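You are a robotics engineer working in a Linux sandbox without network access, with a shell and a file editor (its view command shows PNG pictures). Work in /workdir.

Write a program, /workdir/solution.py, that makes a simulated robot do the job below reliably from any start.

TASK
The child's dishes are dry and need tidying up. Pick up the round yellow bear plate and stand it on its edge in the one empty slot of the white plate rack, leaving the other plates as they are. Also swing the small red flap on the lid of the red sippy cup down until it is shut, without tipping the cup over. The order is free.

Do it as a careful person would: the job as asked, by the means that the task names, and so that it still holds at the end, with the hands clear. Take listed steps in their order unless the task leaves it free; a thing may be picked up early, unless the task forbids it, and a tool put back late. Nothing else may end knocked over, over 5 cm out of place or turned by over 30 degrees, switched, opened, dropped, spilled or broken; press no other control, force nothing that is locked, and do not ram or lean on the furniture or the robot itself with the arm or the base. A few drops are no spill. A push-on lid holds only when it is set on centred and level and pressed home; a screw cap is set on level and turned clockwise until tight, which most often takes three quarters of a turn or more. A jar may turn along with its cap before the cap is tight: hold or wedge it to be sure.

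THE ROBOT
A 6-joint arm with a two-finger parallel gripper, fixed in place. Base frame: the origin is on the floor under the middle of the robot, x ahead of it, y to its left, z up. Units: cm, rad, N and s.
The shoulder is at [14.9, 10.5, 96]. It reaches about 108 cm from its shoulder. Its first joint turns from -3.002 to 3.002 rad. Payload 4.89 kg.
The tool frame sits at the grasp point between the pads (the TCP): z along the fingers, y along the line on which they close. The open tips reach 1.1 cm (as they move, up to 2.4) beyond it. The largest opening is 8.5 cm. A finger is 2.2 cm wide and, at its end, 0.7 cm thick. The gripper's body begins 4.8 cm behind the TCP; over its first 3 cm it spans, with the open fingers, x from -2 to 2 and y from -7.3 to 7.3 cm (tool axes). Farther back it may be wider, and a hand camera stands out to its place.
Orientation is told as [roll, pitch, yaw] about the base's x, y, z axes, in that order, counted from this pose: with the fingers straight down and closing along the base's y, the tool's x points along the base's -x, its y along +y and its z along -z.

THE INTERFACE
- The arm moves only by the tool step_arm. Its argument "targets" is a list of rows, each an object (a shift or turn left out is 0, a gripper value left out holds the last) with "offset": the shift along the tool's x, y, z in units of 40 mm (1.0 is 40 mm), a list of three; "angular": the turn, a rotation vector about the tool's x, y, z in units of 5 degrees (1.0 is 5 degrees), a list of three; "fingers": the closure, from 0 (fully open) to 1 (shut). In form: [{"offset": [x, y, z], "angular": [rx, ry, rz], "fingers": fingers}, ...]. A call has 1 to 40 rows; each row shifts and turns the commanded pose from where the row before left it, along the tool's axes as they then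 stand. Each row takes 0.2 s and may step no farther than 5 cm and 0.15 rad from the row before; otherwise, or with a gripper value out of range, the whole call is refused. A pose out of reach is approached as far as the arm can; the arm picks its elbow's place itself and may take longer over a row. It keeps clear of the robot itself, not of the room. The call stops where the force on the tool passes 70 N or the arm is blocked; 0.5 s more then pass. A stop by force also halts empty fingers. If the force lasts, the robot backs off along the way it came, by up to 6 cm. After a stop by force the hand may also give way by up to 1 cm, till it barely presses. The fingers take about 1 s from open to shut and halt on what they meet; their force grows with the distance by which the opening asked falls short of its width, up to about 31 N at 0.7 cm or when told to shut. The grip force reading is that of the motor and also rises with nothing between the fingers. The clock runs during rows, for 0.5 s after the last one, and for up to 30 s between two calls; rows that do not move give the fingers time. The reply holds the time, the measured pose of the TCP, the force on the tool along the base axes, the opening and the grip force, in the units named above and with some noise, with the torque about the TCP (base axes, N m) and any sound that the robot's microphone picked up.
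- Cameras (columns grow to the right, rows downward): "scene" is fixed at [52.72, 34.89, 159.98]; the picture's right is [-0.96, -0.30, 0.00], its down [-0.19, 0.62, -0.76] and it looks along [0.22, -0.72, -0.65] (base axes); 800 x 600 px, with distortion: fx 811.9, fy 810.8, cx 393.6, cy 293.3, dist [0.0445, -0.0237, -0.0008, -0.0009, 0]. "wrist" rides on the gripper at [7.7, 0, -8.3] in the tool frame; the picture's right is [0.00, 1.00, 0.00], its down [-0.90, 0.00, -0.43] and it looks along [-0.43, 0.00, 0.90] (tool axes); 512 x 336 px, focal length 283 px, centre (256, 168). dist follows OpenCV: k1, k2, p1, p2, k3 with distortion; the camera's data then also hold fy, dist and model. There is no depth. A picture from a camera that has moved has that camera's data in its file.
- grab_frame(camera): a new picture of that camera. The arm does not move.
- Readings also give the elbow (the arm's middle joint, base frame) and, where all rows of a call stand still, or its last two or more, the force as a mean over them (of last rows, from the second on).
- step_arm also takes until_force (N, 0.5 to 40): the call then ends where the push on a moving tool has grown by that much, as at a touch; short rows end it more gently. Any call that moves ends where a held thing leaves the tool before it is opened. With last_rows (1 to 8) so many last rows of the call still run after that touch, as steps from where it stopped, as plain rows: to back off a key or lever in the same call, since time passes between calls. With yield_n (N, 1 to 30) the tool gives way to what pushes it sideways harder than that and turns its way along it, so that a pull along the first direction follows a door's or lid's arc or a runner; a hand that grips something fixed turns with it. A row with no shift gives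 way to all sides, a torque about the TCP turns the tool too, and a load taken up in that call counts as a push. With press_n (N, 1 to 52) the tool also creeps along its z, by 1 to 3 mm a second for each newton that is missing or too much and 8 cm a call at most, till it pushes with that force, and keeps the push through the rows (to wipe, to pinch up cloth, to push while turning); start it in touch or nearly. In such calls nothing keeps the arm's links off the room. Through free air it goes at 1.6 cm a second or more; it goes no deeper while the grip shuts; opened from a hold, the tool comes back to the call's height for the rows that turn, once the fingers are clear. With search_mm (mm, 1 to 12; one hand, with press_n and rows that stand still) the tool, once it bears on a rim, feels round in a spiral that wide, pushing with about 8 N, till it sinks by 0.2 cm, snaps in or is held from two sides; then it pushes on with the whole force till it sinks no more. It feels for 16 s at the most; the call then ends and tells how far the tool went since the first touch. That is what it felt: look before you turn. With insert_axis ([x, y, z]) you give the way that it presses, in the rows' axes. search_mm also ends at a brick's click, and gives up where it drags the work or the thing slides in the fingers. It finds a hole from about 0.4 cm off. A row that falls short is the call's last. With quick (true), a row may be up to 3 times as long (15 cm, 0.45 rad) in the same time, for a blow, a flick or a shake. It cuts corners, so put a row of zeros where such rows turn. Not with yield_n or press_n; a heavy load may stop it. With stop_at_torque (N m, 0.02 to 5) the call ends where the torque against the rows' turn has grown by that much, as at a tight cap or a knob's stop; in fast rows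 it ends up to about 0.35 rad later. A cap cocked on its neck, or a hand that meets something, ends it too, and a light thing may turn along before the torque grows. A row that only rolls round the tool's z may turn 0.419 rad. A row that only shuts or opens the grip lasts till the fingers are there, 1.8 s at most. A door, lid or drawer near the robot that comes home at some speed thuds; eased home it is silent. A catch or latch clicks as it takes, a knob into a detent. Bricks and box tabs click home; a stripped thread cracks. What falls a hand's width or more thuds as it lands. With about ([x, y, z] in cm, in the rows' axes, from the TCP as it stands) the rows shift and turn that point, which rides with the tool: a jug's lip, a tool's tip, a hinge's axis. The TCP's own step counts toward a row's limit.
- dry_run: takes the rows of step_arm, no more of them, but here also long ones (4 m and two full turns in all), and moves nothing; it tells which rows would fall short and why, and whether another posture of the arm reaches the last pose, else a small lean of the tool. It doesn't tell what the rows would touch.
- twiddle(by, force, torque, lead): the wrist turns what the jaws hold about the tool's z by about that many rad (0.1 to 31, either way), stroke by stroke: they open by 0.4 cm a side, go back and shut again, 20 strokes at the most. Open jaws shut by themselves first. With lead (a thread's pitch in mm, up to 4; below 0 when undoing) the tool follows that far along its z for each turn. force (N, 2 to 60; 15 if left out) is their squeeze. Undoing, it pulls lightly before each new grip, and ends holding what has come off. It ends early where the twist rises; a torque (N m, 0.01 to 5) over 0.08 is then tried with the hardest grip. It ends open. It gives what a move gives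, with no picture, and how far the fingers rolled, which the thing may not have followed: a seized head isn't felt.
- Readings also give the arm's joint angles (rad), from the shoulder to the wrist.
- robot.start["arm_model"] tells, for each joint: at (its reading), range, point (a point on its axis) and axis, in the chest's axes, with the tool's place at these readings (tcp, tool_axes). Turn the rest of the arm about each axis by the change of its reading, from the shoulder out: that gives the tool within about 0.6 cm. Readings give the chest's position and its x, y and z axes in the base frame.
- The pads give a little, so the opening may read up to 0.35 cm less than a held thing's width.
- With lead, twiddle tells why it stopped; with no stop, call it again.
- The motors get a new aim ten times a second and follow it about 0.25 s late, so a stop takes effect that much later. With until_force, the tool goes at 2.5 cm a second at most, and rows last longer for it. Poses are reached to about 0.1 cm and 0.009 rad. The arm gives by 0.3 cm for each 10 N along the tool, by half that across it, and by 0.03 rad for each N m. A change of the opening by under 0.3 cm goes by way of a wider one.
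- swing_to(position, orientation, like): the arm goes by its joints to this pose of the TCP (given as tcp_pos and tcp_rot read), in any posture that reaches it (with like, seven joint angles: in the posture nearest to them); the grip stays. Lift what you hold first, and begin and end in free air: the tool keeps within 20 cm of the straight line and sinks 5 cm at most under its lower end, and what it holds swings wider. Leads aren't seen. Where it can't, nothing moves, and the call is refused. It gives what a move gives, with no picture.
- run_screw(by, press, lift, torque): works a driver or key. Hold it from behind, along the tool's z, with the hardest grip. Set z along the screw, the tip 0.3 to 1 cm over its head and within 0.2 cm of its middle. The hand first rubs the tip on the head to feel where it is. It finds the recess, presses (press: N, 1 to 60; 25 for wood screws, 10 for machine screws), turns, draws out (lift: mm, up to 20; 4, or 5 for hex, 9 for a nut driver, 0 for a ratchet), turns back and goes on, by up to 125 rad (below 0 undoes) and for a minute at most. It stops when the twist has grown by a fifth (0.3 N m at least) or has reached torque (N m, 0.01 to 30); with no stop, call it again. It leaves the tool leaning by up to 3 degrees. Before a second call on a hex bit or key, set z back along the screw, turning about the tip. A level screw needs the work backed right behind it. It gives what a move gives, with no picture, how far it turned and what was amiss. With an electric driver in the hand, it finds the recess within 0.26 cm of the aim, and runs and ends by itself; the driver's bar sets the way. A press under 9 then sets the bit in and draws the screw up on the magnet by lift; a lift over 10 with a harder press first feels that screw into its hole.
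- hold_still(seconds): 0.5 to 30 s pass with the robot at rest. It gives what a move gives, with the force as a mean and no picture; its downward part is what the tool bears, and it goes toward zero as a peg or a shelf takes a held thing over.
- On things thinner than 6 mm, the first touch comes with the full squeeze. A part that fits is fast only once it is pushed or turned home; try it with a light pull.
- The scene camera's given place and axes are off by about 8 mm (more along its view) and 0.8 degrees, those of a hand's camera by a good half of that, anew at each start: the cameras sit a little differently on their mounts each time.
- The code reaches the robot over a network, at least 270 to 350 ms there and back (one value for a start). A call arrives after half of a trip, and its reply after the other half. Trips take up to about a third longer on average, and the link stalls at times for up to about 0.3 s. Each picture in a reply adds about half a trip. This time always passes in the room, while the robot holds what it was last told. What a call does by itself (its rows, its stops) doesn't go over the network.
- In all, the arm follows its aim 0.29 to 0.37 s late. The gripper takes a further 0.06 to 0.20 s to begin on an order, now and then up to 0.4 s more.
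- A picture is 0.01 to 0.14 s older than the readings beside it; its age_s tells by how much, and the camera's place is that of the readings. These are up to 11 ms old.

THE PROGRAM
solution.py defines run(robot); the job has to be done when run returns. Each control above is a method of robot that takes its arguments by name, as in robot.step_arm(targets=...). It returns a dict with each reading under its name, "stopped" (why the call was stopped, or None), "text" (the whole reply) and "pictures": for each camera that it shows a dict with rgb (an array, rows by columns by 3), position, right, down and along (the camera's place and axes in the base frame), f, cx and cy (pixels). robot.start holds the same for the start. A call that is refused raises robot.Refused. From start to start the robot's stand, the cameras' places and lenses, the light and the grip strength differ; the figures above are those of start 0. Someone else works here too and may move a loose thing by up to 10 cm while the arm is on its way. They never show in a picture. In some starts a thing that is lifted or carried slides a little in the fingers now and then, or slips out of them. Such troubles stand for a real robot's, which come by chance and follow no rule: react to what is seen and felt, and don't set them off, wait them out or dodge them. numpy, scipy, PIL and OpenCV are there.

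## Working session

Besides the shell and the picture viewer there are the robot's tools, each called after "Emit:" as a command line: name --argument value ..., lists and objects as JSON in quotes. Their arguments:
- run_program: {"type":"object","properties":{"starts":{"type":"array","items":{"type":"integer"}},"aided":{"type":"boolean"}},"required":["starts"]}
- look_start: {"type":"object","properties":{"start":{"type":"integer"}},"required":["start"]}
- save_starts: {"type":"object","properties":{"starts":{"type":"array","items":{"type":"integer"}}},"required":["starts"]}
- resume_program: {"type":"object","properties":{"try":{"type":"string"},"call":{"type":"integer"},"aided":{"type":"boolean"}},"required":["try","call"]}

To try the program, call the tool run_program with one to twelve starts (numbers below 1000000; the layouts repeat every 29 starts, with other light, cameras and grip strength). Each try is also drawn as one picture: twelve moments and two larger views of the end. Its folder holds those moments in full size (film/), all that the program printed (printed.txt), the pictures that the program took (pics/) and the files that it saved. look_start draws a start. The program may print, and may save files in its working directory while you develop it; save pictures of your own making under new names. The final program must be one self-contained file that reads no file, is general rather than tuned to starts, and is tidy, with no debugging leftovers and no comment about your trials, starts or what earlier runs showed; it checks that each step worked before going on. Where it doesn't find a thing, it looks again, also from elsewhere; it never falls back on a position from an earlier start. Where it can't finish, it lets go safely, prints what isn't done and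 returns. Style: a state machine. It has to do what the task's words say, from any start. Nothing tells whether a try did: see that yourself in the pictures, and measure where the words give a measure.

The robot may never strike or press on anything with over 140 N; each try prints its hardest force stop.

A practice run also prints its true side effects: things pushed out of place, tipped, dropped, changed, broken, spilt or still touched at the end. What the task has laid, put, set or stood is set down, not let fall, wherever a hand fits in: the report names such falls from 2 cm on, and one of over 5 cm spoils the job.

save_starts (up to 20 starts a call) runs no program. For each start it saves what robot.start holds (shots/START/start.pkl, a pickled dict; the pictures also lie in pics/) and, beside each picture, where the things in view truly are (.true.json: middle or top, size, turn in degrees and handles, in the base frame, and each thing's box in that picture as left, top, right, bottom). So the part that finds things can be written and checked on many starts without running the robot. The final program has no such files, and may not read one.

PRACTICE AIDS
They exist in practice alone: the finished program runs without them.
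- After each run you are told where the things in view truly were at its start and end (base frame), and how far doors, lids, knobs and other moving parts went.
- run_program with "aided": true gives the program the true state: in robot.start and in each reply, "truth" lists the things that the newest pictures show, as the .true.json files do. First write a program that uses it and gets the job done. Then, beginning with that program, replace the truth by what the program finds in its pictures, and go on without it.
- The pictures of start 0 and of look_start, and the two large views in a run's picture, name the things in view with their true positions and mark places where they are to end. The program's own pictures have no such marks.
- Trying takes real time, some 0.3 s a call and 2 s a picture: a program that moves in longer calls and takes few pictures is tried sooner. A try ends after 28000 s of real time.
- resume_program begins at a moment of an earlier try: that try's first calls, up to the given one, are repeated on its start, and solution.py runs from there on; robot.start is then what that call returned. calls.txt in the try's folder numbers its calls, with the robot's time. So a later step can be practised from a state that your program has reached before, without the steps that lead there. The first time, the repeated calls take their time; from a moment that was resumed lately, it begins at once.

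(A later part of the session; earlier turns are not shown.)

```bash
cd /workdir; cat src/a_base.py src/e_arm.py
```

```text
"""Stand the yellow bear plate in the rack's empty slot and shut the sippy cup's flap.

Lengths are in cm, forces in N, and angles in degrees unless a name says otherwise.
"""
from collections import Counter
from dataclasses import dataclass, replace
from enum import Enum, auto
from itertools import product

import cv2
import numpy as np
from scipy.interpolate import CubicSpline
from scipy.ndimage import gaussian_filter1d, map_coordinates
from scipy.optimize import least_squares
from scipy.spatial import ConvexHull, cKDTree
from scipy.spatial.transform import Rotation

X, Y, Z = np.eye(3)

# The robot. What belongs to the hand is given in the tool's axes.
SHOULDER = np.array([14.9, 10.5, 96.0])
ARM_REACH = 108.0
FINGERS_DOWN = np.diag([-1.0, 1.0, -1.0])
FULL_OPENING = 8.5
FINGER_TIP = 2.35
FINGER_WIDTH = 2.2
CAMERA_PLACE = np.array([7.7, 0.0, -8.3])
CAMERA_AXES = np.array([[0.0, 1.0, 0.0], [-0.903, 0.0, -0.429], [-0.429, 0.0, 0.903]]).T
HAND_BALLS = np.array([  # x, y, z, radius
    (0, -1.5, 1, 1.3), (0, 1.5, 1, 1.3), (0, -2.5, -2.3, 2), (0, 2.5, -2.3, 2), (0, -4.2, -6.3, 2), (0, 4.2, -6.3, 2),
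    (0, 0, -9, 3.8), (0, 0, -14, 3.8), (0, 0, -19, 4.5), (0, 0, -24, 6), (-3.8, 0, -10, 2), (7.4, 0, -9.7, 2.4)])

# The plate: a flat floor with a straight wall that rises to the rim.
PLATE_RADIUS = 9.43
PLATE_FOOT_RADIUS = 7.3
PLATE_DEPTH = 2.1
PLATE_WALL_SLOPE = 42.0

# The rack: M-shaped wires; half of one as (sideways, height over the counter).
WIRE_SHAPE = [(0, 8.4), (1.2, 8.6), (2.1, 9.2), (2.65, 10.2), (2.85, 11.5), (2.9, 13), (3.2, 14.3),
              (4.3, 14.85), (5.2, 14.5), (6.2, 13.7), (7.0, 12.4), (7.4, 11), (7.5, 9)]
WIRE_PITCH = 4.3
WIRE_WIDTH = 0.55
RACK_SLOTS = 5
SEAT_HEIGHT = 11.1  # of the middle of a plate that stands in a slot
RISE_OVER_SLOT = 14.5  # from there, to be clear of the wires
ROOM_TO_TURN = 18.5  # from the slot's middle sideways, for a plate to turn clear of the others

# The cup, from the middle of the grey disc on its lid, with x the way in which the flap shuts.
CUP_HEIGHT = 9.9
CUP_RADIUS = 4.4
CUP_HANDLE_REACH = 7.0
LID_DISC_RADIUS = 3.35
FLAP_HINGE = np.array([0.76, 0.0, 0.67])
FLAP_BOXES = [((-0.27, 2.08), (-1.3, 1.3), (0.0, 0.35)), ((2.08, 2.6), (-0.7, 0.7), (0.0, 0.08))]
FLAP_SHUT_ANGLE = 8.0

# The grip on the plate's wall.
GRIP_OPENING = 3.2
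TIP_ON_GROUND = 0.45  # height of the lower pad's edge when its finger touches the ground
CARRY_TILT = 90.0 - PLATE_WALL_SLOPE  # of the plate when the fingers point straight down

MAX_VISITS = 6  # of any one state


# ---------------------------------------------------------------- geometry

def unit(vector):
    return np.asarray(vector, float) / np.linalg.norm(vector)


def turn(axis, degrees):
    return Rotation.from_rotvec(unit(axis) * np.radians(degrees)).as_matrix()


def heading(degrees):
    return turn(Z, degrees) @ X


def bearing(vector):
    return np.degrees(np.arctan2(vector[1], vector[0]))


def angle_between(a, b):
    return np.degrees(np.arccos(np.clip(unit(a) @ unit(b), -1, 1)))


def plane_axes(normal):
    first = unit(np.cross(normal, np.eye(3)[np.argmin(np.abs(normal))]))
    return first, np.cross(normal, first)


def circle(centre, normal, radius, count):
    first, second = plane_axes(normal)
    angles = np.linspace(0, 2 * np.pi, count, endpoint=False)[:, None]
    return centre + radius * (np.cos(angles) * first + np.sin(angles) * second)


def ease(share, begin=0.0, end=1.0):
    """How far a move has come that starts and stops gently between two shares of the time."""
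    return (1 - np.cos(np.pi * np.clip((share - begin) / (end - begin), 0, 1))) / 2


def moments(count):
    return np.linspace(0, 1, count + 1)[1:]


def within_reach(point):
    return np.linalg.norm(point - SHOULDER) < ARM_REACH + 10


@dataclass
class Pose:
    at: np.ndarray
    axes: np.ndarray

    def shifted(self, shift):
        return Pose(self.at + shift, self.axes)

    def turned(self, rotation, about):
        return Pose(about + rotation @ (self.at - about), rotation @ self.axes)

    def backed_off(self, distance):
        return self.shifted(-distance * self.axes[:, 2])

    def rotation_to(self, other):
        return Rotation.from_matrix(self.axes.T @ other.axes).as_rotvec()

    def toward(self, other, share):
        return Pose(self.at + share * (other.at - self.at),
                    self.axes @ Rotation.from_rotvec(share * self.rotation_to(other)).as_matrix())

    def gently_to(self, other):
        count = 2 + int(np.linalg.norm(other.at - self.at) / 2 + 10 * np.linalg.norm(self.rotation_to(other)))
        return [self.toward(other, ease(t)) for t in moments(count)]


# ---------------------------------------------------------------- pictures

def grey_gain(picture):
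    """The gain for each colour that makes a picture's bright greys neutral."""
    pixels = np.float32(picture['rgb'][::3, ::3]).reshape(-1, 3)
    gain = np.ones(3, np.float32)
    for tolerance in (0.3, 0.15, 0.08):
        scaled = pixels * gain
        top = scaled.max(1)
        grey = (pixels.max(1) < 248) & (top > 110) & (top - scaled.min(1) < tolerance * top)
        if grey.sum() > 200:
            gain = np.median(pixels[grey].mean(1, keepdims=True) / pixels[grey], axis=0)
    return gain


class View:
    """A picture as maps of colour, with its camera.

    `mount` is the camera's error on its mount: a shift and a rotation vector in its own axes.
    """

    def __init__(self, picture, gain, mount):
        self.mount = mount
        self.given_origin = np.array(picture['position'], float)
        axes = np.column_stack([picture['right'], picture['down'], picture['along']])
        self.given_axes = Rotation.from_matrix(axes).as_matrix()
        self.focal = np.array([picture['f'], picture.get('fy', picture['f'])])
        self.centre = np.array([picture['cx'], picture['cy']])
        rgb = np.float32(picture['rgb'])
        if picture.get('dist') is not None:
            lens = np.vstack([np.column_stack([np.diag(self.focal), self.centre]), Z])
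            rgb = cv2.undistort(rgb, lens, np.array(picture['dist'], float))
        headroom = np.clip((255 - rgb.max(2, keepdims=True)) / 12, 0, 1)
        rgb = cv2.GaussianBlur(rgb * (1 + headroom * (gain - 1)), (0, 0), 0.7)
        red, green, blue = cv2.split(rgb)
        self.size = np.array(red.shape[::-1])
        self.light = rgb.max(2) + 15
        self.pale = rgb.min(2) + 15
        self.yellow = (green - blue - 0.75 * np.maximum(red - green, 0)) / self.light
        self.orange = np.minimum(red - green, green - blue) / self.light
        self.red = (red - green - np.abs(green - blue)) / self.light
        self.mint = np.minimum(green - (red + blue) / 2, green - red) / self.light
        self.warm = np.clip(np.minimum(red - blue, 3 * (green - blue)) / self.light, 0, 0.5)

    def pose(self, mount=None):
        mount = self.mount if mount is None else mount
        return (self.given_origin + self.given_axes @ mount[:3],
                self.given_axes @ Rotation.from_rotvec(mount[3:]).as_matrix())

    def project(self, points, mount=None):
        origin, axes = self.pose(mount)
        local = (points - origin) @ axes
        return local[..., :2] / np.maximum(local[..., 2:], 1e-3) * self.focal + self.centre

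    def pixels_per_cm(self, points):
        origin, axes = self.pose()
        return self.focal[0] / np.maximum((points - origin) @ axes[:, 2], 1e-3)

    def at_depth(self, pixel, depth):
        origin, axes = self.pose()
        return origin + np.multiply.outer(depth, axes @ np.append((pixel - self.centre) / self.focal, 1))

    def at_height(self, pixel, height):
        origin = self.pose()[0]
        ray = self.at_depth(pixel, 1.0) - origin
        return origin + np.multiply.outer((height - origin[2]) / min(ray[2], -1e-3), ray)

    def shows(self, pixels):
        return np.all((pixels >= 0) & (pixels <= self.size - 1), axis=-1)


def sample(image, pixels):
    return map_coordinates(image, [pixels[..., 1], pixels[..., 0]], order=1, cval=0.0)


def blobs(mask, min_area):
    """Each patch of a mask, as its middle and the mask of its pixels."""
    count, labels, stats, middles = cv2.connectedComponentsWithStats(np.uint8(mask))
    return [(middles[i], labels == i) for i in range(1, count) if stats[i, cv2.CC_STAT_AREA] >= min_area]


def fit_curve(views, curve, detect, start, prior, reaches, fit_mount=False):
    """Move a model curve onto the lines that the pictures show.

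    curve(values) gives the curve's points, detect(view, points, lines) scores each pixel on the
    lines that cross the curve, prior holds how far each value may be off, and reaches how far
    to search in each round. Returns the values, the mount and the share of the curve seen.
    """
    count = len(start)
    values = np.r_[start, views[0].mount] if fit_mount else np.array(start, float)
    expected = np.r_[start, np.zeros(6)][:len(values)]
    spread = np.r_[prior, [0.35] * 3, [0.008] * 3][:len(values)]

    def drawn(view, values):
        return view.project(curve(values[:count]), values[count:] if fit_mount else None)

    def misses(values):
        return np.concatenate([np.sum((drawn(view, values)[seen] - found) * across, axis=1)
                               for view, seen, found, across in matches])

    for reach in reaches:
        matches = []
        for view in views:
            points, pixels = curve(values[:count]), drawn(view, values)
            along = np.gradient(pixels, axis=0)
            across = along[:, ::-1] * [1, -1] / (np.linalg.norm(along, axis=1, keepdims=True) + 1e-9)
            span = np.clip(reach * np.median(view.pixels_per_cm(points)), 2.0, 60.0)
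            steps = np.arange(-np.ceil(span) - 10, np.ceil(span) + 10.1, 0.5)
            score = detect(view, points, pixels[:, None] + steps[:, None] * across[:, None])
            score = np.where(np.abs(steps) <= span, score * (1 - 0.5 * (steps / span) ** 2), 0)
            best = score.argmax(1)
            seen = (score.max(1) > 0) & view.shows(pixels)
            matches.append((view, seen, (pixels + steps[best, None] * across)[seen], across[seen]))
        if sum(match[1].sum() for match in matches) < 12:
            return values[:count], views[0].mount, 0.0

        def cost(values):
            miss = misses(values) / max(1.0, span / 6)
            return np.r_[np.sign(miss) * np.sqrt(np.log1p(miss ** 2)), 1.5 * (values - expected) / spread]

        values = least_squares(cost, values, x_scale=spread, max_nfev=15).x
    share = np.sum(np.abs(misses(values)) < 1.5) / (len(views) * len(points))
    return values[:count], values[count:] if fit_mount else views[0].mount, share


# ---------------------------------------------------------------- moving

class Hindered(Exception):
    """A move that should have been free did not arrive."""


class Arm:
    def __init__(self, robot):
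        self.robot = robot
        self.read(robot.start)

    def read(self, reply):
        self.pose = Pose(np.array(reply['tcp_pos'], float),
                         Rotation.from_euler('xyz', reply['tcp_rot']).as_matrix() @ FINGERS_DOWN)
        self.opening = reply['width']

    def rows(self, path, step, swing):
        """Rows that lead through the path, each within `step` cm and `swing` rad."""
        rows, pose = [], self.pose
        for goal in path:
            shift, rotation = goal.at - pose.at, pose.rotation_to(goal)
            count = max(1, int(np.ceil(max(np.linalg.norm(shift) / step, np.linalg.norm(rotation) / swing))))
            rows += [{'offset': (shift @ pose.toward(goal, i / count).axes / count / 4).tolist(),
                      'angular': (np.degrees(rotation) / count / 5).tolist()} for i in range(count)]
            pose = goal
        return rows

    def can_follow(self, path):
        return 'would fall short' not in self.robot.dry_run(targets=self.rows(path, 100.0, 3.2))['text']

    def follow(self, path, step=4.0, opening=None, touch=None):
        """Follow a path, with `touch` (N) only till that force is met. True if the hand got to its end."""
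        rows = self.rows(path, step, 0.148)
        if opening is not None:
            rows[0]['fingers'] = 1 - opening / FULL_OPENING
        options = {'until_force': touch} if touch else {}
        for first in range(0, len(rows), 40):
            reply = self.robot.step_arm(targets=rows[first:first + 40], **options)
            self.read(reply)
            if reply['stopped']:
                return False
        return np.linalg.norm(self.pose.at - path[-1].at) < 1.0

    def go(self, path, **options):
        if not self.follow(path, **options):
            raise Hindered('the hand did not get through')

    def set_fingers(self, opening):
        self.read(self.robot.step_arm(targets=[{'fingers': 1 - opening / FULL_OPENING}]))

    @property
    def pinches_wall(self):
        return 0.12 < self.opening < 1.0


def camera_pose(eye, target, down):
    """The hand's pose from which its camera, at `eye`, looks at `target` with `down` low in the picture."""
    along = unit(target - eye)
    down = unit(down - along * (along @ down))
    axes = Rotation.from_matrix(np.column_stack([np.cross(down, along), down, along]) @ CAMERA_AXES.T).as_matrix()
    return Pose(eye - axes @ CAMERA_PLACE, axes)


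def hand_clearance(obstacles, path):
    balls = np.array([pose.at + HAND_BALLS[:, :3] @ pose.axes.T for pose in path])
    return (obstacles.query(balls)[0] - HAND_BALLS[:, 3]).min()


def wall_axes(inward, normal, side):
    """The hand's axes for pinching the wall where `inward` leads to the plate's middle.

    `side` is 1 for the camera on the hand's right and -1 for its left.
    """
    along = turn(np.cross(normal, inward), PLATE_WALL_SLOPE) @ inward
    across = side * np.cross(inward, normal)
    return np.column_stack([across, np.cross(along, across), along])


def carry_axes(yaw, tilt, side):
    """The hand's axes for holding the plate by its top, its face tilted toward the bearing `yaw`."""
    return turn(Z, yaw) @ turn(Y, tilt) @ wall_axes(X, Z, side)


def rocking(pose, plate, axes, ground):
    """Turn the hand to these axes with the plate's lowest edge just over the ground.

    A plate held level would pry itself out of the fingers; this way its far edge can rest.
    """
    path = []
    for share in moments(20):
        turned = pose.toward(Pose(pose.at, axes), share)
        moved = plate.carried(pose, turned)
        gap = 0.05 + 0.45 * min(1, moved.tilt / CARRY_TILT) ** 2
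        path.append(turned.shifted((ground + gap - moved.outline()[:, 2].min()) * Z))
    return path


def over_slot(pose, plate, slot, rise):
    """The hand's pose that holds the plate upright in the slot's plane, so far above its seat."""
    face = -heading(slot.yaw)
    upright = pose.turned(Rotation.align_vectors([face], [plate.normal])[0].as_matrix(), plate.centre)
    return upright.shifted(slot.rim_centre(rise) - plate.centre)


@dataclass
class Grasp:
    """A way to take the plate by its wall and bring it upright to the rack."""
    plate: Plate
    inward: np.ndarray
    side: int
    rise: float  # how far above its seat the plate is turned

    def pose(self, radius, height, opening=GRIP_OPENING):
        """The hand with its lower pad's edge at this radius and this height over the plate's underside."""
        axes = wall_axes(self.inward, self.plate.normal, self.side)
        edge = self.plate.centre - radius * self.inward + (height - PLATE_DEPTH) * self.plate.normal
        return Pose(edge - FINGER_TIP * axes[:, 2] - self.side * opening / 2 * axes[:, 1], axes)

    def beside(self, height):
        return self.pose(PLATE_RADIUS + 1.8, TIP_ON_GROUND + height)

    def around(self, height=0.15, opening=GRIP_OPENING):
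        return self.pose(PLATE_FOOT_RADIUS - 0.4, TIP_ON_GROUND + height, opening)

    def hover(self):
        return self.beside(15.0).shifted(-5 * self.inward)

    def route(self, pose, plate, slot):
        """From the grip on, as two paths: tip the plate up; lift it beside the rack, turning it like the others."""
        final_yaw = slot.yaw - 180 * self.side
        yaw = final_yaw + self.side * ((self.side * (bearing(self.inward) - final_yaw) + 90) % 360 - 90)
        tilt = max(CARRY_TILT, self.plate.tilt)
        ground = plate.outline()[:, 2].min()
        tipping = rocking(pose, plate, carry_axes(yaw, tilt, self.side), ground)
        start = plate.carried(pose, tipping[-1]).centre
        in_hand = (plate.centre - pose.at) @ pose.axes
        step_up = max(0, slot.origin[2] - ground) * Z
        lifting = tipping[-1].gently_to(tipping[-1].shifted(step_up)) if step_up[2] > 1 else []
        flank = np.sign((plate.centre - slot.origin) @ heading(slot.yaw + 90))
        way = slot.rim_centre(self.rise, flank * ROOM_TO_TURN) - start - step_up
        for t in moments(40):
            over, up, turned = ease(t, 0.1, 0.5), ease(t, 0, 0.4), ease(t, 0.15, 1)
            axes = carry_axes(yaw + turned * (final_yaw - yaw), tilt + turned * (90 - tilt), self.side)
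            lifting.append(Pose(start + step_up + way * [over, over, up] - axes @ in_hand, axes))
        return tipping, lifting


def ranked_grasps(plate, slot, obstacles):
    """The grasps that keep clear of the obstacles, best first, each with the main poses of its way."""
    ranked = []
    for yaw, side, rise in product(range(-78, 79, 6), (1, -1), (12, 17)):
        grasp = Grasp(plate, unit(np.cross(heading(yaw + 90), plate.normal) + 1e-6 * heading(yaw)), side, rise)
        if grasp.inward[2] > 0.05:
            continue
        grip = grasp.around(opening=0.5)
        tipping, lifting = grasp.route(grip, plate, slot)
        coming = [grasp.hover(), grasp.beside(8), grasp.beside(3), grasp.beside(0), grasp.around()]
        going = tipping[7::4] + lifting[::-3][::-1]
        rims = np.array([plate.carried(grip, pose).outline() for pose in going])
        clearance = min(hand_clearance(obstacles, coming + going), obstacles.query(rims)[0].min())
        merit = min(clearance, 2.5) - 0.012 * abs(bearing(grip.axes[:, 2])) - 6 * grasp.inward[2] - 0.05 * rise
        if clearance > 0.3:
            held = plate.carried(grip, lifting[-1])
            seating = [over_slot(lifting[-1], held, slot, height) for height in (RISE_OVER_SLOT, 0)]
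            ranked.append((merit, grasp, coming + going + seating))
    ranked.sort(key=lambda entry: -entry[0])
    return [entry[1:] for entry in ranked]
```

```bash
cd /workdir; cat src/f_job.py src/z_dev.py
```

```text
# ---------------------------------------------------------------- the job

class State(Enum):
    SURVEY = auto()
    MEASURE_SLOT = auto()
    PLAN_GRASP = auto()
    APPROACH = auto()
    GRIP = auto()
    LIFT = auto()
    BRING = auto()
    INSERT = auto()
    RELEASE = auto()
    CHECK_PLATE = auto()
    PUT_BACK = auto()
    WITHDRAW = auto()
    CHECK_FLAP = auto()
    SHUT_FLAP = auto()
    FINISH = auto()


class Job:
    """The state machine: each state is the method of its name, which returns the next state."""

    def __init__(self, robot):
        self.robot = robot
        self.arm = Arm(robot)
        self.gains = {}
        self.mount = np.zeros(6)
        self.mat = None
        self.plate = self.slot = self.cup = self.flap = None
        self.grasp = self.way_back = None
        self.grip_pose = None  # the hand's pose that goes with self.plate while the plate is held
        self.to_do = ['plate', 'flap']
        self.not_done = []

    def run(self):
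        visits = Counter()
        state = State.SURVEY
        while state is not State.FINISH:
            visits[state] += 1
            if visits[state] > MAX_VISITS:
                visits.clear()
                state = self.give_up(f'too many attempts at {state.name}')
                continue
            try:
                state = getattr(self, state.name.lower())()
            except (Hindered, self.robot.Refused) as trouble:
                print(f'{state.name}: {trouble}')
                state = State.PUT_BACK if self.holding and state is not State.PUT_BACK else State.WITHDRAW
        self.finish()

    def give_up(self, reason):
        if not self.to_do:
            return State.FINISH
        self.not_done.append((self.to_do.pop(0), reason))
        return State.PUT_BACK if self.holding else State.WITHDRAW

    def next_part(self):
        if not self.to_do:
            return State.FINISH
        return State.CHECK_FLAP if self.to_do[0] == 'flap' and self.cup else State.SURVEY

    # ------------------------------------------------------------ looking and travelling

    def look(self, camera='wrist'):
        picture = self.robot.grab_frame(camera=camera)['pictures'][camera]
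        if camera not in self.gains:
            self.gains[camera] = grey_gain(picture)
        return View(picture, self.gains[camera], self.mount if camera == 'wrist' else np.zeros(6))

    def obstacles(self, things):
        return cKDTree(np.vstack([thing.outline() for thing in things if thing] + [np.zeros(3)]))

    def travel(self, goal, opening=FULL_OPENING):
        """Go through free air, in an arc where the straight way passes close to something."""
        obstacles = self.obstacles([self.plate, self.slot, self.cup])
        start = self.arm.pose
        arcs = [[start.toward(goal, t).shifted(height * np.sin(np.pi * t) * Z) for t in moments(8)]
                for height in (0, 5, 10)]
        arcs.sort(key=lambda arc: -min(hand_clearance(obstacles, arc[:-1]), 3.0))
        self.arm.go(arcs[0], opening=opening)

    def look_from(self, eye, target, down=X, opening=FULL_OPENING):
        self.travel(camera_pose(eye, target, down), opening)
        return self.look()

    def look_at_slot(self, flank):
        """Look into the slot from ahead (0) or a flank (1 or -1), with the camera rolled differently for each."""
        eye = self.slot.place([-21.5, 1.5 * abs(flank) + 10.5 * flank, 29.5])
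        return self.look_from(eye, self.slot.place([1, 0, 10]), heading(self.slot.yaw - 90 * flank))

    def spot_cup(self, views):
        """The cup, from the first of these views that shows it."""
        grounds = SHOULDER[2] + np.arange(-24.0, 8, 2) if self.mat is None else self.mat + np.array([-2.0, 0, 2])
        return next(filter(None, (find_cup(view, grounds) for view in views)), None)

    @property
    def holding(self):
        return self.grip_pose is not None and self.arm.pinches_wall

    def held_plate(self):
        return self.plate.carried(self.grip_pose, self.arm.pose)

    def measure_held(self):
        """See where the plate sits in the hand now, as it may have slid or swung. True if its rim was seen."""
        view, held, along = self.look(), self.held_plate(), self.arm.pose.axes[:, 2]
        tips = self.arm.pose.at + FINGER_TIP * along
        guesses = []
        for slide, swing in ((0, 0), (-0.6, 0), (0.7, 0), (1.4, 0), (1.4, 8), (1.4, 16), (0, -8), (0, -16)):
            rotation = turn(np.cross(held.centre - tips, along), swing)
            guesses.append(Plate(tips + rotation @ (held.centre + slide * along - tips), rotation @ held.normal))
        seen = best_seen([fit_plate([view], guess, reach, 0.15) for guess in guesses for reach in (0.8, 2.0)], 0.4)
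        if seen:
            self.plate, self.grip_pose = seen, self.arm.pose
        return seen is not None

    def carry(self, path, **options):
        """Follow a path with the plate. False if the plate has left the hand."""
        arrived = self.arm.follow(path, **options)
        if self.holding and not arrived:
            raise Hindered('the plate did not get through')
        if not self.holding:
            print('The plate slipped out of the fingers.')
        return self.holding

    # ------------------------------------------------------------ states: finding things

    def survey(self):
        """Look over the counter, from one place after another, till all that is needed has been seen."""
        wants_plate = self.to_do[0] == 'plate'
        scene = self.look('scene')
        glimpse = find_plate([scene], any_tilt=False)
        spots = [glimpse.centre] if glimpse else []
        spots += [SHOULDER + 75 * heading(way) - 6 * Z for way in (-20, 0, -40, 20)]
        views, plate, cup = [], None, None
        for pose in (camera_pose(spot + [-37, 0, 44], spot - 5 * X, X) for spot in spots):
            if not self.arm.can_follow([pose]):
                continue
            self.travel(pose)
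            views.append(self.look())
            if wants_plate:
                self.plate = plate = plate or find_plate(views[-1:])
                if plate and self.mat is None:
                    self.mat = plate.outline()[:, 2].min()
                if plate and not self.slot:
                    self.slot = best_seen([find_slot(view, self.mat) for view in views], 0)
            self.cup = cup = cup or self.spot_cup([views[-1], scene])
            if wants_plate and plate and self.slot:
                return State.CHECK_PLATE if self.stands_in_slot(plate, 3.0) else State.MEASURE_SLOT
            if cup and not wants_plate:
                return State.CHECK_FLAP
        missing = 'cup' if not wants_plate else 'empty slot' if plate else 'plate'
        return self.give_up(f'the {missing} was not to be seen')

    def measure_slot(self):
        """Measure the slot closely, and with it how the camera sits on the hand."""
        if self.slot.measured:
            return State.PLAN_GRASP
        views = [self.look_at_slot(flank) for flank in (1, 0, -1)]
        slot, mount = fit_slot(views, self.slot, fit_mount=True)
        if slot.share < 0.65:
            self.slot = find_slot(views[-1], self.mat)
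            return State.MEASURE_SLOT if self.slot else State.SURVEY
        self.slot, self.mount = replace(slot, measured=True), mount
        return State.PLAN_GRASP

    # ------------------------------------------------------------ states: the plate

    def plan_grasp(self):
        """Measure the plate and choose where on its rim to take it."""
        aim = self.plate.centre
        views = [self.look_from(aim + [-24, side, 31], aim - 2 * X) for side in (-5, 5)]
        self.plate = find_plate(views)
        self.cup = self.spot_cup(views[::-1]) or self.cup
        if self.plate is None:
            return State.SURVEY
        if np.linalg.norm(self.plate.centre - aim) > 6:
            return State.PLAN_GRASP
        for grasp, path in ranked_grasps(self.plate, self.slot, self.obstacles([self.slot, self.cup]))[:40]:
            if self.arm.can_follow(path):
                self.grasp = grasp
                return State.APPROACH
        print('There is no clear way to take the plate as it lies.')
        return State.SURVEY

    def approach(self):
        """Bring the open fingers down beside the rim, watching that neither plate nor cup has been moved."""
        cup_before = self.spot_cup([self.look('scene')])

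        def all_in_place():
            plate, cup = fit_plate([self.look()], self.plate, 1.0, 0.02), self.spot_cup([self.look('scene')])
            return (plate.share > 0.45 and np.linalg.norm(plate.centre - self.plate.centre) < 0.8
                    and not (cup and cup_before and np.linalg.norm((cup.top - cup_before.top)[:2]) > 2))

        self.travel(self.grasp.hover(), GRIP_OPENING)
        if not all_in_place():
            return State.PLAN_GRASP
        self.arm.go([self.grasp.beside(2.5)], touch=4)
        return State.GRIP if all_in_place() else State.WITHDRAW

    def grip(self):
        """Feel for the mat, slide the lower finger under the wall and shut the upper one on it."""
        arm, grasp = self.arm, self.grasp
        arm.go([grasp.beside(0.7)], step=0.5, touch=4)
        if self.plate.tilt < 3 and not arm.follow([grasp.beside(-0.5)], step=0.15, touch=3):
            grasp.plate.centre[2] += arm.pose.at[2] - grasp.beside(0).at[2]
        for height in (0.15, 0.35):
            arm.follow([arm.pose.shifted((grasp.beside(height).at - arm.pose.at) @ self.plate.normal
                                         * self.plate.normal)])
            if arm.follow([grasp.around(height)], step=0.4, touch=8):
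                break
        short = (grasp.around().at - arm.pose.at) @ grasp.inward
        if short > 1.5:
            return State.WITHDRAW
        for opening in (1.8, 0.7):
            arm.follow([grasp.around(height, opening).shifted(-short * grasp.inward)], opening=opening)
        arm.set_fingers(0.0)
        self.grip_pose, self.way_back = arm.pose, []
        return State.LIFT if self.holding and self.measure_held() else State.WITHDRAW

    def lift(self):
        """Tip the plate up on its far edge, lift it and turn it to face the way the other plates do."""
        for path in self.grasp.route(self.arm.pose, self.held_plate(), self.slot):
            if not self.carry(path):
                return State.WITHDRAW
            self.way_back = path[::-1] + self.way_back
        return State.BRING if self.measure_held() else State.PUT_BACK

    def bring(self):
        """Bring the plate over the slot, and see that the rack has not been moved."""
        arm = self.arm
        if not self.carry(arm.pose.gently_to(over_slot(arm.pose, self.held_plate(), self.slot, RISE_OVER_SLOT))):
            return State.WITHDRAW
        if shows_front_wire(self.look(), self.slot):
            return State.INSERT if self.measure_held() else State.PUT_BACK
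        print('The slot is not seen where it was.')
        self.slot = None
        return State.PUT_BACK

    def insert(self):
        """Lower the plate between the wires till it meets the bottom of the slot."""
        arm = self.arm
        top, low, bottom = (over_slot(arm.pose, self.held_plate(), self.slot, rise) for rise in (RISE_OVER_SLOT, 2, -2))
        touched = not (arm.follow([top, low], step=0.5, touch=4) and arm.follow([bottom], step=0.2, touch=4))
        if not self.holding:
            return State.WITHDRAW
        if touched and arm.pose.at[2] < low.at[2] - 0.7 and shows_front_wire(self.look(), self.slot):
            return State.RELEASE
        print('The plate did not find the bottom of the slot.')
        return State.BRING if self.carry([top], step=1.0) else State.WITHDRAW

    def release(self):
        """Lean the plate back toward the wire behind it, let go and draw the fingers off."""
        foot = self.held_plate().centre - PLATE_RADIUS * Z
        self.arm.follow([self.arm.pose.turned(turn(heading(self.slot.yaw + 90), 4), foot)], step=0.3, touch=3)
        self.arm.set_fingers(1.7)
        self.plate, self.grip_pose = self.held_plate(), None
        self.arm.go([self.arm.pose.backed_off(7)], step=1.0)
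        return State.CHECK_PLATE

    def stands_in_slot(self, plate, tolerance):
        middle = plate.centre - PLATE_DEPTH / 2 * plate.normal
        return (np.all(np.abs(middle - self.slot.place([0, 0, SEAT_HEIGHT])) < tolerance)
                and angle_between(plate.normal, -heading(self.slot.yaw)) < 20)

    def check_plate(self):
        expected = Plate(self.slot.place([-0.5, 0, SEAT_HEIGHT]), turn(Z, self.slot.yaw) @ turn(Y, 5) @ -X)
        for flank in (0, 1):
            seen = fit_plate([self.look_at_slot(flank)], expected, 2.0, 0.2)
            if seen.share > 0.55 and self.stands_in_slot(seen, 1.5):
                self.plate = seen
                self.to_do.remove('plate')
                return self.next_part()
        return State.SURVEY

    def put_back(self):
        """Take the plate back along its way and lay it down where it was."""
        arm, ground = self.arm, self.grasp.plate.outline()[:, 2].min()
        way = [pose for pose in self.way_back
               if self.plate.carried(self.grip_pose, pose).outline()[:, 2].min() > ground + 2]
        if way:
            self.carry([arm.pose.shifted(max(0, way[0].at[2] - arm.pose.at[2]) * Z)], step=1.5)
            self.carry(arm.pose.gently_to(way[0]) + way)
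        self.measure_held()
        arm.follow(rocking(arm.pose, self.held_plate(), self.grasp.around().axes, ground), step=0.5, touch=15)
        arm.follow([arm.pose.shifted(-3 * Z)], step=0.2, touch=4)
        return State.WITHDRAW

    def withdraw(self):
        """Open the fingers a little, and draw them back the way they point."""
        self.grip_pose = None
        if self.arm.opening < 1.2:
            self.arm.set_fingers(1.2)
        clear = self.arm.pose.backed_off(7)
        self.arm.follow([clear], step=1.0, touch=15)
        self.arm.follow([clear.shifted([-5, 0, 6])], step=2.0)
        return self.next_part()

    # ------------------------------------------------------------ states: the flap

    def check_flap(self):
        """Measure the cup and how its flap stands."""
        aim = self.cup.top
        views = [self.look_from(aim + eye, aim, opening=0.0) for eye in ([-12, -7, 22], [-13, 5, 18])]
        self.cup = self.spot_cup(views[::-1])
        if self.cup is None:
            return State.SURVEY
        cup = fit_cup(views, self.cup)
        self.flap = fit_flap(views, cup) if cup.share > 0.6 and np.linalg.norm(cup.top - aim) < 4 else None
        if self.flap is None:
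            return State.CHECK_FLAP
        self.cup = cup
        if self.flap.angle > FLAP_SHUT_ANGLE:
            return State.SHUT_FLAP
        self.to_do.remove('flap')
        return self.next_part()

    def shut_flap(self):
        """With shut fingers, sweep the flap over from behind and press it lightly onto the spout."""
        arm, flap = self.arm, self.flap
        for lean in (0, 15, 30):
            axes = turn(Y, -lean) @ turn(Z, (flap.yaw + 90) % 180 - 90) @ FINGERS_DOWN
            base = flap.hinge - FINGER_TIP * axes[:, 2] + FINGER_WIDTH / 2 * np.sin(np.radians(lean)) * Z
            above, behind, past, pressed = (Pose(base + along * heading(flap.yaw) + height * Z, axes) for along, height
                                            in ((-3.4, 6.5), (-3.4, 1.25), (1.15, 1.2), (1.45, -0.5)))
            if arm.can_follow([above, behind, past, pressed]):
                break
        else:
            return self.give_up('the flap is out of reach')
        self.travel(above, opening=0.0)
        seen = fit_cup([self.look()], self.cup, 0.1)
        if seen.share > 0.5 and np.linalg.norm(seen.top - self.cup.top) < 0.5:
            if arm.follow([behind], step=0.5, touch=3) and arm.follow([past], step=0.5, touch=3):
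                arm.follow([pressed], step=0.2, touch=4)
            arm.go([arm.pose.shifted((above.at[2] - arm.pose.at[2]) * Z)], step=2.0)
        return State.CHECK_FLAP

    def finish(self):
        """Take the hand clear and tell how the job stands."""
        self.arm.follow([self.arm.pose.shifted([-12, 0, 8])], step=3.0)
        parts = {'plate': 'the yellow plate does not stand in the rack', 'flap': "the sippy cup's flap is not shut"}
        for part, reason in self.not_done:
            print(f'Not done: {parts[part]} ({reason}).')
        if not self.not_done:
            print("Done: the yellow plate stands in the rack and the sippy cup's flap is shut.")


def run(robot):
    Job(robot).run()


# ================= development wrapper (never part of the final file)
import pickle as _pk, time as _tm, traceback as _tb
np.set_printoptions(precision=2, suppress=True, linewidth=200)
class _Spy:
    def __init__(s, r):
        s.r = r; s.start = r.start; s.Refused = r.Refused; s.log = []; s.f = open('moves.txt', 'w', buffering=1); s.state = ''; s.T = {}
    def __getattr__(s, name):
        def call(**kw):
            rep = getattr(s.r, name)(**kw); s.log.append((s.state, rep))
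            if name == 'step_arm':
                print('  ', len(s.log), len(kw['targets']), kw.get('until_force', ''), rep['tcp_pos'], 'F', rep['contact_force'], 'w', rep['width'], 't', rep['time_s'], (rep['stopped'] or '')[:60], rep.get('heard', ''), 'REACH' if 'reach' in rep['text'] else '', file=s.f)
            elif name == 'dry_run': print('  ', len(s.log), 'dry', rep['text'][:90], file=s.f)
            else:
                print('  ', len(s.log), 'pic', kw, file=s.f)
                for t in rep.get('truth', []):
                    n = t['name']
                    if n in ('yellow bear plate', 'sippy cup flap', 'front plate rack slot', 'sippy cup lid'):
                        pos = np.array(t.get('centre', t.get('top')))
                        if n not in s.T or abs(pos - s.T[n]).max() > .15: print('      TRUTH', n, pos, t.get('yaw'), t.get('tilt'), t.get('now'), file=s.f)
                        s.T[n] = pos
            return rep
        return call
def _wrap(name):
    f = getattr(Job, name)
    def g(self):
        spy = self.robot; spy.state = name; print(name.upper(), file=spy.f); t = _tm.process_time()
        out = f(self)
        p = self.plate and (self.held_plate() if self.grip_pose else self.plate)
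        print('   ->', out and out.name, 'cpu %.1f' % (_tm.process_time() - t), 'plate', p and (p.centre - p.normal, p.normal, round(p.share, 2)), 'slot', self.slot and (self.slot.origin, round(self.slot.yaw, 1), round(self.slot.share, 2)),
              'cup', self.cup and (self.cup.top, self.cup.handles, round(self.cup.share, 2)), 'flap', self.flap and np.array([self.flap.yaw, self.flap.angle]),
              'grasp', self.grasp and (round(bearing(self.grasp.inward)), self.grasp.side, self.grasp.rise), file=spy.f)
        return out
    setattr(Job, name, g)
for _s in State: _wrap(_s.name.lower())
def run(robot):
    spy = _Spy(robot); job = Job(spy)
    try:
        if 'prepare' in globals(): prepare(job)
        job.run()
    finally: _pk.dump(spy.log, open('log.pkl', 'wb'))
```

```bash
cd /workdir; cat runs/016_start33/moves.txt | cut -c1-260; cat runs/016_start33/printed.txt; ls runs/016_start33
```

```text
SURVEY
   1 pic {'camera': 'scene'}
      TRUTH yellow bear plate [ 94.  -11.   89.9] -90.0 0 None
      TRUTH sippy cup flap [ 81.6   2.4 100.1] None None 110.0
      TRUTH sippy cup lid [81.8  2.4 95.1] -86.0 0 None
   2 dry every row is in reach
   3 16  [64.46, -8.75, 129.53] F [-1.0, -1.6, -0.5] w 8.52 t 5.3   
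   4 pic {'camera': 'wrist'}
      TRUTH front plate rack slot [ 79.7 -30.9  89.7] -90.0 None None
   -> MEASURE_SLOT cpu 0.7 plate (array([ 94.15, -11.67,  90.23]), array([-0.,  0.,  1.]), np.float64(1.0)) slot (array([ 80.08, -31.66,  88.23]), np.float64(-0.3), np.float64(0.79)) cup (array([82.77,  2.1 , 98.29]), 92, np.float64(0.92)) flap None grasp None
MEASURE_SLOT
   5 16  [65.23, -26.71, 112.05] F [0.5, 0.6, -1.0] w 8.52 t 10.5   
   6 pic {'camera': 'wrist'}
   7 16  [68.97, -31.68, 113.32] F [0.7, 0.1, 0.2] w 8.52 t 15.3   
   8 pic {'camera': 'wrist'}
   9 16  [65.63, -34.23, 111.64] F [-0.2, 0.2, -0.1] w 8.52 t 20.2   
   10 pic {'camera': 'wrist'}
   -> PLAN_GRASP cpu 0.2 plate (array([ 94.15, -11.67,  90.23]), array([-0.,  0.,  1.]), np.float64(1.0)) slot (array([ 79.73, -30.91,  88.12]), np.float64(-0.2), np.float64(0.84)) cup (array([82.77,  2.1 , 98.29]), 92, np.float64(0.92)) flap None grasp None
PLAN_GRASP
   11 16  [79.11, -15.6, 115.42] F [0.3, 0.6, 0.0] w 8.52 t 25.0   
   12 pic {'camera': 'wrist'}
   13 8  [79.15, -7.79, 115.36] F [0.0, 0.4, 0.2] w 8.52 t 28.2   
   14 pic {'camera': 'wrist'}
   15 dry every row is in reach
   -> APPROACH cpu 1.5 plate (array([ 93.68, -11.08,  90.06]), array([-0.01, -0.  ,  1.  ]), np.float64(0.97)) slot (array([ 79.73, -30.91,  88.12]), np.float64(-0.2), np.float64(0.84)) cup (array([81.76,  2.4 , 98.95]), 92, np.float64(0.82)) flap None grasp (
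APPROACH
   16 pic {'camera': 'scene'}
   17 16  [76.81, -9.31, 107.13] F [-0.5, 0.3, 0.0] w 3.21 t 35.4   
   18 pic {'camera': 'wrist'}
   19 pic {'camera': 'scene'}
   20 4 4 [81.77, -9.86, 94.54] F [-0.5, -0.2, 0.2] w 3.21 t 43.0   
   21 pic {'camera': 'wrist'}
   22 pic {'camera': 'scene'}
   -> GRIP cpu 0.7 plate (array([ 93.68, -11.08,  90.06]), array([-0.01, -0.  ,  1.  ]), np.float64(0.97)) slot (array([ 79.73, -30.91,  88.12]), np.float64(-0.2), np.float64(0.84)) cup (array([81.76,  2.4 , 98.95]), 92, np.float64(0.82)) flap None grasp (-6, 
GRIP
   23 4 4 [81.75, -9.76, 92.79] F [0.7, 1.3, 0.4] w 3.21 t 46.2   
   24 9 3 [81.83, -9.84, 92.01] F [0.0, -0.5, -0.1] w 3.21 t 48.7 stopped in row 8: the force on the tool changed by as much a  
   25 1  [81.83, -9.84, 92.1] F [-0.1, -0.1, -0.7] w 3.21 t 49.9   
   26 11 8 [86.11, -10.34, 92.22] F [-1.1, -0.7, -1.8] w 3.24 t 53.2   
   27 1  [85.69, -10.27, 91.76] F [0.0, -0.2, 0.6] w 1.79 t 55.1   
   28 1  [85.34, -10.16, 91.31] F [1.3, -0.2, 3.7] w 0.67 t 56.9   
   29 1  [85.44, -10.12, 91.42] F [3.6, -0.7, 4.7] w 0.4 t 58.5   
   30 pic {'camera': 'wrist'}
      TRUTH yellow bear plate [ 95.2 -11.3  90.1] -93.0 2 None
   -> LIFT cpu 0.5 plate (array([ 94.68, -11.52,  90.25]), array([-0.03, -0.03,  1.  ]), np.float64(0.72)) slot (array([ 79.73, -30.91,  88.12]), np.float64(-0.2), np.float64(0.84)) cup (array([81.76,  2.4 , 98.95]), 92, np.float64(0.82)) flap None grasp (-6, 
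LIFT
   31 20  [85.49, -10.21, 103.14] F [1.2, 0.7, 0.1] w 0.46 t 64.6   
   32 40  [78.41, -12.96, 120.54] F [0.6, 0.7, -4.2] w 0.42 t 73.6   
   33 pic {'camera': 'wrist'}
      TRUTH yellow bear plate [ 80.4 -12.7 109.9] 87.0 89 None
   -> BRING cpu 0.6 plate (array([ 80.52, -12.55, 110.4 ]), array([-1.  ,  0.07,  0.03]), np.float64(0.71)) slot (array([ 79.73, -30.91,  88.12]), np.float64(-0.2), np.float64(0.84)) cup (array([81.76,  2.4 , 98.95]), 92, np.float64(0.82)) flap None grasp (-6,
BRING
   34 12  [76.99, -31.42, 123.78] F [-0.5, -0.3, -3.5] w 0.42 t 78.2   
   35 pic {'camera': 'wrist'}
   36 pic {'camera': 'wrist'}
   -> INSERT cpu 0.5 plate (array([ 79.35, -30.87, 113.63]), array([-1.  ,  0.  ,  0.01]), np.float64(0.66)) slot (array([ 79.73, -30.91,  88.12]), np.float64(-0.2), np.float64(0.84)) cup (array([81.76,  2.4 , 98.95]), 92, np.float64(0.82)) flap None grasp (-6
INSERT
   37 26 4 [77.16, -31.43, 111.38] F [0.6, 0.0, -3.2] w 0.42 t 86.1   
   38 21 4 [77.07, -31.47, 111.26] F [-0.1, -0.6, 0.2] w 0.01 t 87.7 stopped in row 4: the held thing left the tool; the commande  
   -> WITHDRAW cpu 0.0 plate (array([ 79.52, -30.88, 101.13]), array([-1., -0., -0.]), np.float64(0.66)) slot (array([ 79.73, -30.91,  88.12]), np.float64(-0.2), np.float64(0.84)) cup (array([81.76,  2.4 , 98.95]), 92, np.float64(0.82)) flap None grasp (-6, 1,
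WITHDRAW
   39 1  [77.07, -31.48, 111.26] F [-1.3, 0.3, -0.6] w 1.21 t 89.2   
   40 8 15 [72.25, -31.78, 116.35] F [-0.5, 0.3, -0.3] w 1.21 t 92.9   
   41 4  [67.32, -31.71, 122.36] F [-0.1, 0.2, -0.4] w 1.21 t 94.8   
   -> SURVEY cpu 0.0 plate (array([ 79.35, -30.87, 113.63]), array([-1.  ,  0.  ,  0.01]), np.float64(0.66)) slot (array([ 79.73, -30.91,  88.12]), np.float64(-0.2), np.float64(0.84)) cup (array([81.76,  2.4 , 98.95]), 92, np.float64(0.82)) flap None grasp (-6
SURVEY
   42 pic {'camera': 'scene'}
   43 dry every row is in reach
   44 16  [57.4, -15.2, 127.27] F [0.0, -0.1, -0.2] w 8.47 t 100.0   
   45 pic {'camera': 'wrist'}
      TRUTH yellow bear plate [ 79.8 -30.9  98.7] 90.0 80 None
   -> MEASURE_SLOT cpu 0.5 plate (array([ 79.88, -30.66,  99.81]), array([0.03, 0.47, 0.88]), np.float64(0.81)) slot (array([ 79.73, -30.91,  88.12]), np.float64(-0.2), np.float64(0.84)) cup (array([81.9 ,  2.32, 98.81]), 84, np.float64(0.73)) flap None grasp 
MEASURE_SLOT
   -> PLAN_GRASP cpu 0.0 plate (array([ 79.88, -30.66,  99.81]), array([0.03, 0.47, 0.88]), np.float64(0.81)) slot (array([ 79.73, -30.91,  88.12]), np.float64(-0.2), np.float64(0.84)) cup (array([81.9 ,  2.32, 98.81]), 84, np.float64(0.73)) flap None grasp (-
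PLAN_GRASP
   46 8  [64.94, -34.06, 124.91] F [0.2, -0.3, -0.7] w 8.47 t 103.4   
   47 pic {'camera': 'wrist'}
   48 8  [64.88, -26.28, 124.86] F [0.4, 0.4, -0.9] w 8.47 t 106.6   
   49 pic {'camera': 'wrist'}
   -> SURVEY cpu 1.1 plate (array([ 79.96, -31.05,  99.08]), array([-0.98,  0.01,  0.18]), np.float64(0.92)) slot (array([ 79.73, -30.91,  88.12]), np.float64(-0.2), np.float64(0.84)) cup (array([81.68,  2.52, 97.01]), 92, 0.0) flap None grasp (-6, 1, 12)
SURVEY
   50 pic {'camera': 'scene'}
   51 dry every row is in reach
   52 8  [57.42, -15.27, 127.17] F [-0.1, 0.1, 0.1] w 8.47 t 111.8   
   53 pic {'camera': 'wrist'}
   -> CHECK_PLATE cpu 0.4 plate (array([ 79.44, -30.79,  99.61]), array([-0.99,  0.01,  0.15]), np.float64(0.82)) slot (array([ 79.73, -30.91,  88.12]), np.float64(-0.2), np.float64(0.84)) cup (array([ 78.35,   0.82, 101.01]), 84, 0.0) flap None grasp (-6, 1, 
CHECK_PLATE
   54 8  [68.7, -30.64, 113.13] F [-0.8, -0.4, -0.4] w 8.47 t 115.4   
   55 pic {'camera': 'wrist'}
   -> CHECK_FLAP cpu 0.1 plate (array([ 79.7 , -30.96,  99.15]), array([-0.99,  0.  ,  0.16]), np.float64(0.85)) slot (array([ 79.73, -30.91,  88.12]), np.float64(-0.2), np.float64(0.84)) cup (array([ 78.35,   0.82, 101.01]), 84, 0.0) flap None grasp (-6, 1, 1
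CHECK_FLAP
   56 8  [74.28, -3.85, 115.33] F [0.9, -0.3, -0.1] w 0.0 t 118.6   
   57 pic {'camera': 'wrist'}
   58 8  [74.35, 4.01, 112.29] F [-0.4, 0.0, -0.2] w 0.0 t 121.7   
   59 pic {'camera': 'wrist'}
   -> CHECK_FLAP cpu 0.1 plate (array([ 79.7 , -30.96,  99.15]), array([-0.99,  0.  ,  0.16]), np.float64(0.85)) slot (array([ 79.73, -30.91,  88.12]), np.float64(-0.2), np.float64(0.84)) cup (array([81.67,  2.41, 99.  ]), 96, np.float64(0.92)) flap None grasp
CHECK_FLAP
   60 8  [77.78, -2.15, 113.38] F [0.2, -0.5, -0.2] w 0.0 t 124.9   
   61 pic {'camera': 'wrist'}
   62 8  [77.6, 5.57, 110.45] F [0.1, 0.4, -1.0] w 0.0 t 128.2   
   63 pic {'camera': 'wrist'}
   -> SHUT_FLAP cpu 0.4 plate (array([ 79.7 , -30.96,  99.15]), array([-0.99,  0.  ,  0.16]), np.float64(0.85)) slot (array([ 79.73, -30.91,  88.12]), np.float64(-0.2), np.float64(0.84)) cup (array([81.83,  2.34, 98.84]), 96, np.float64(0.88)) flap [185.23 108
SHUT_FLAP
   64 dry every row is in reach
   65 8  [84.47, 2.59, 108.25] F [0.4, 0.4, 0.1] w 0.0 t 131.9   
   66 pic {'camera': 'wrist'}
   67 11 3 [84.41, 2.58, 102.99] F [-0.4, -0.2, -0.6] w 0.0 t 135.8   
   68 9 3 [79.94, 2.19, 102.98] F [0.3, 0.0, -0.7] w 0.0 t 138.7   
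   69 9 4 [79.77, 2.16, 101.95] F [0.5, 0.2, 0.7] w 0.0 t 141.4 stopped in row 9: the force on the tool changed by as much a thud 
   70 4  [79.77, 2.09, 108.28] F [0.2, -0.3, 0.3] w 0.0 t 143.2   
   -> CHECK_FLAP cpu 0.1 plate (array([ 79.7 , -30.96,  99.15]), array([-0.99,  0.  ,  0.16]), np.float64(0.85)) slot (array([ 79.73, -30.91,  88.12]), np.float64(-0.2), np.float64(0.84)) cup (array([81.83,  2.34, 98.84]), 96, np.float64(0.88)) flap [185.23 10
CHECK_FLAP
   71 8  [77.81, -2.18, 113.25] F [0.0, 0.5, -0.4] w 0.0 t 145.8   
   72 pic {'camera': 'wrist'}
      TRUTH sippy cup flap [80.2  2.3 99.3] None None -0.0
   73 8  [77.77, 5.5, 110.16] F [-0.2, 0.2, -0.3] w 0.0 t 149.0   
   74 pic {'camera': 'wrist'}
   -> FINISH cpu 0.5 plate (array([ 79.7 , -30.96,  99.15]), array([-0.99,  0.  ,  0.16]), np.float64(0.85)) slot (array([ 79.73, -30.91,  88.12]), np.float64(-0.2), np.float64(0.84)) cup (array([81.78,  2.33, 98.85]), 96, np.float64(0.89)) flap [183.26  -1.46
FINISH
   75 5  [65.79, 5.45, 118.14] F [-0.2, -1.0, -0.1] w 0.0 t 151.9   
   -> None cpu 0.0 plate (array([ 79.7 , -30.96,  99.15]), array([-0.99,  0.  ,  0.16]), np.float64(0.85)) slot (array([ 79.73, -30.91,  88.12]), np.float64(-0.2), np.float64(0.84)) cup (array([81.78,  2.33, 98.85]), 96, np.float64(0.89)) flap [183.26  -1.46] 
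There is no clear way to take the plate as it lies.
Done: the yellow plate stands in the rack and the sippy cup's flap is shut.
calls.txt
film
film.png
log.pkl
moves.txt
pics
printed.txt
solution.py
```

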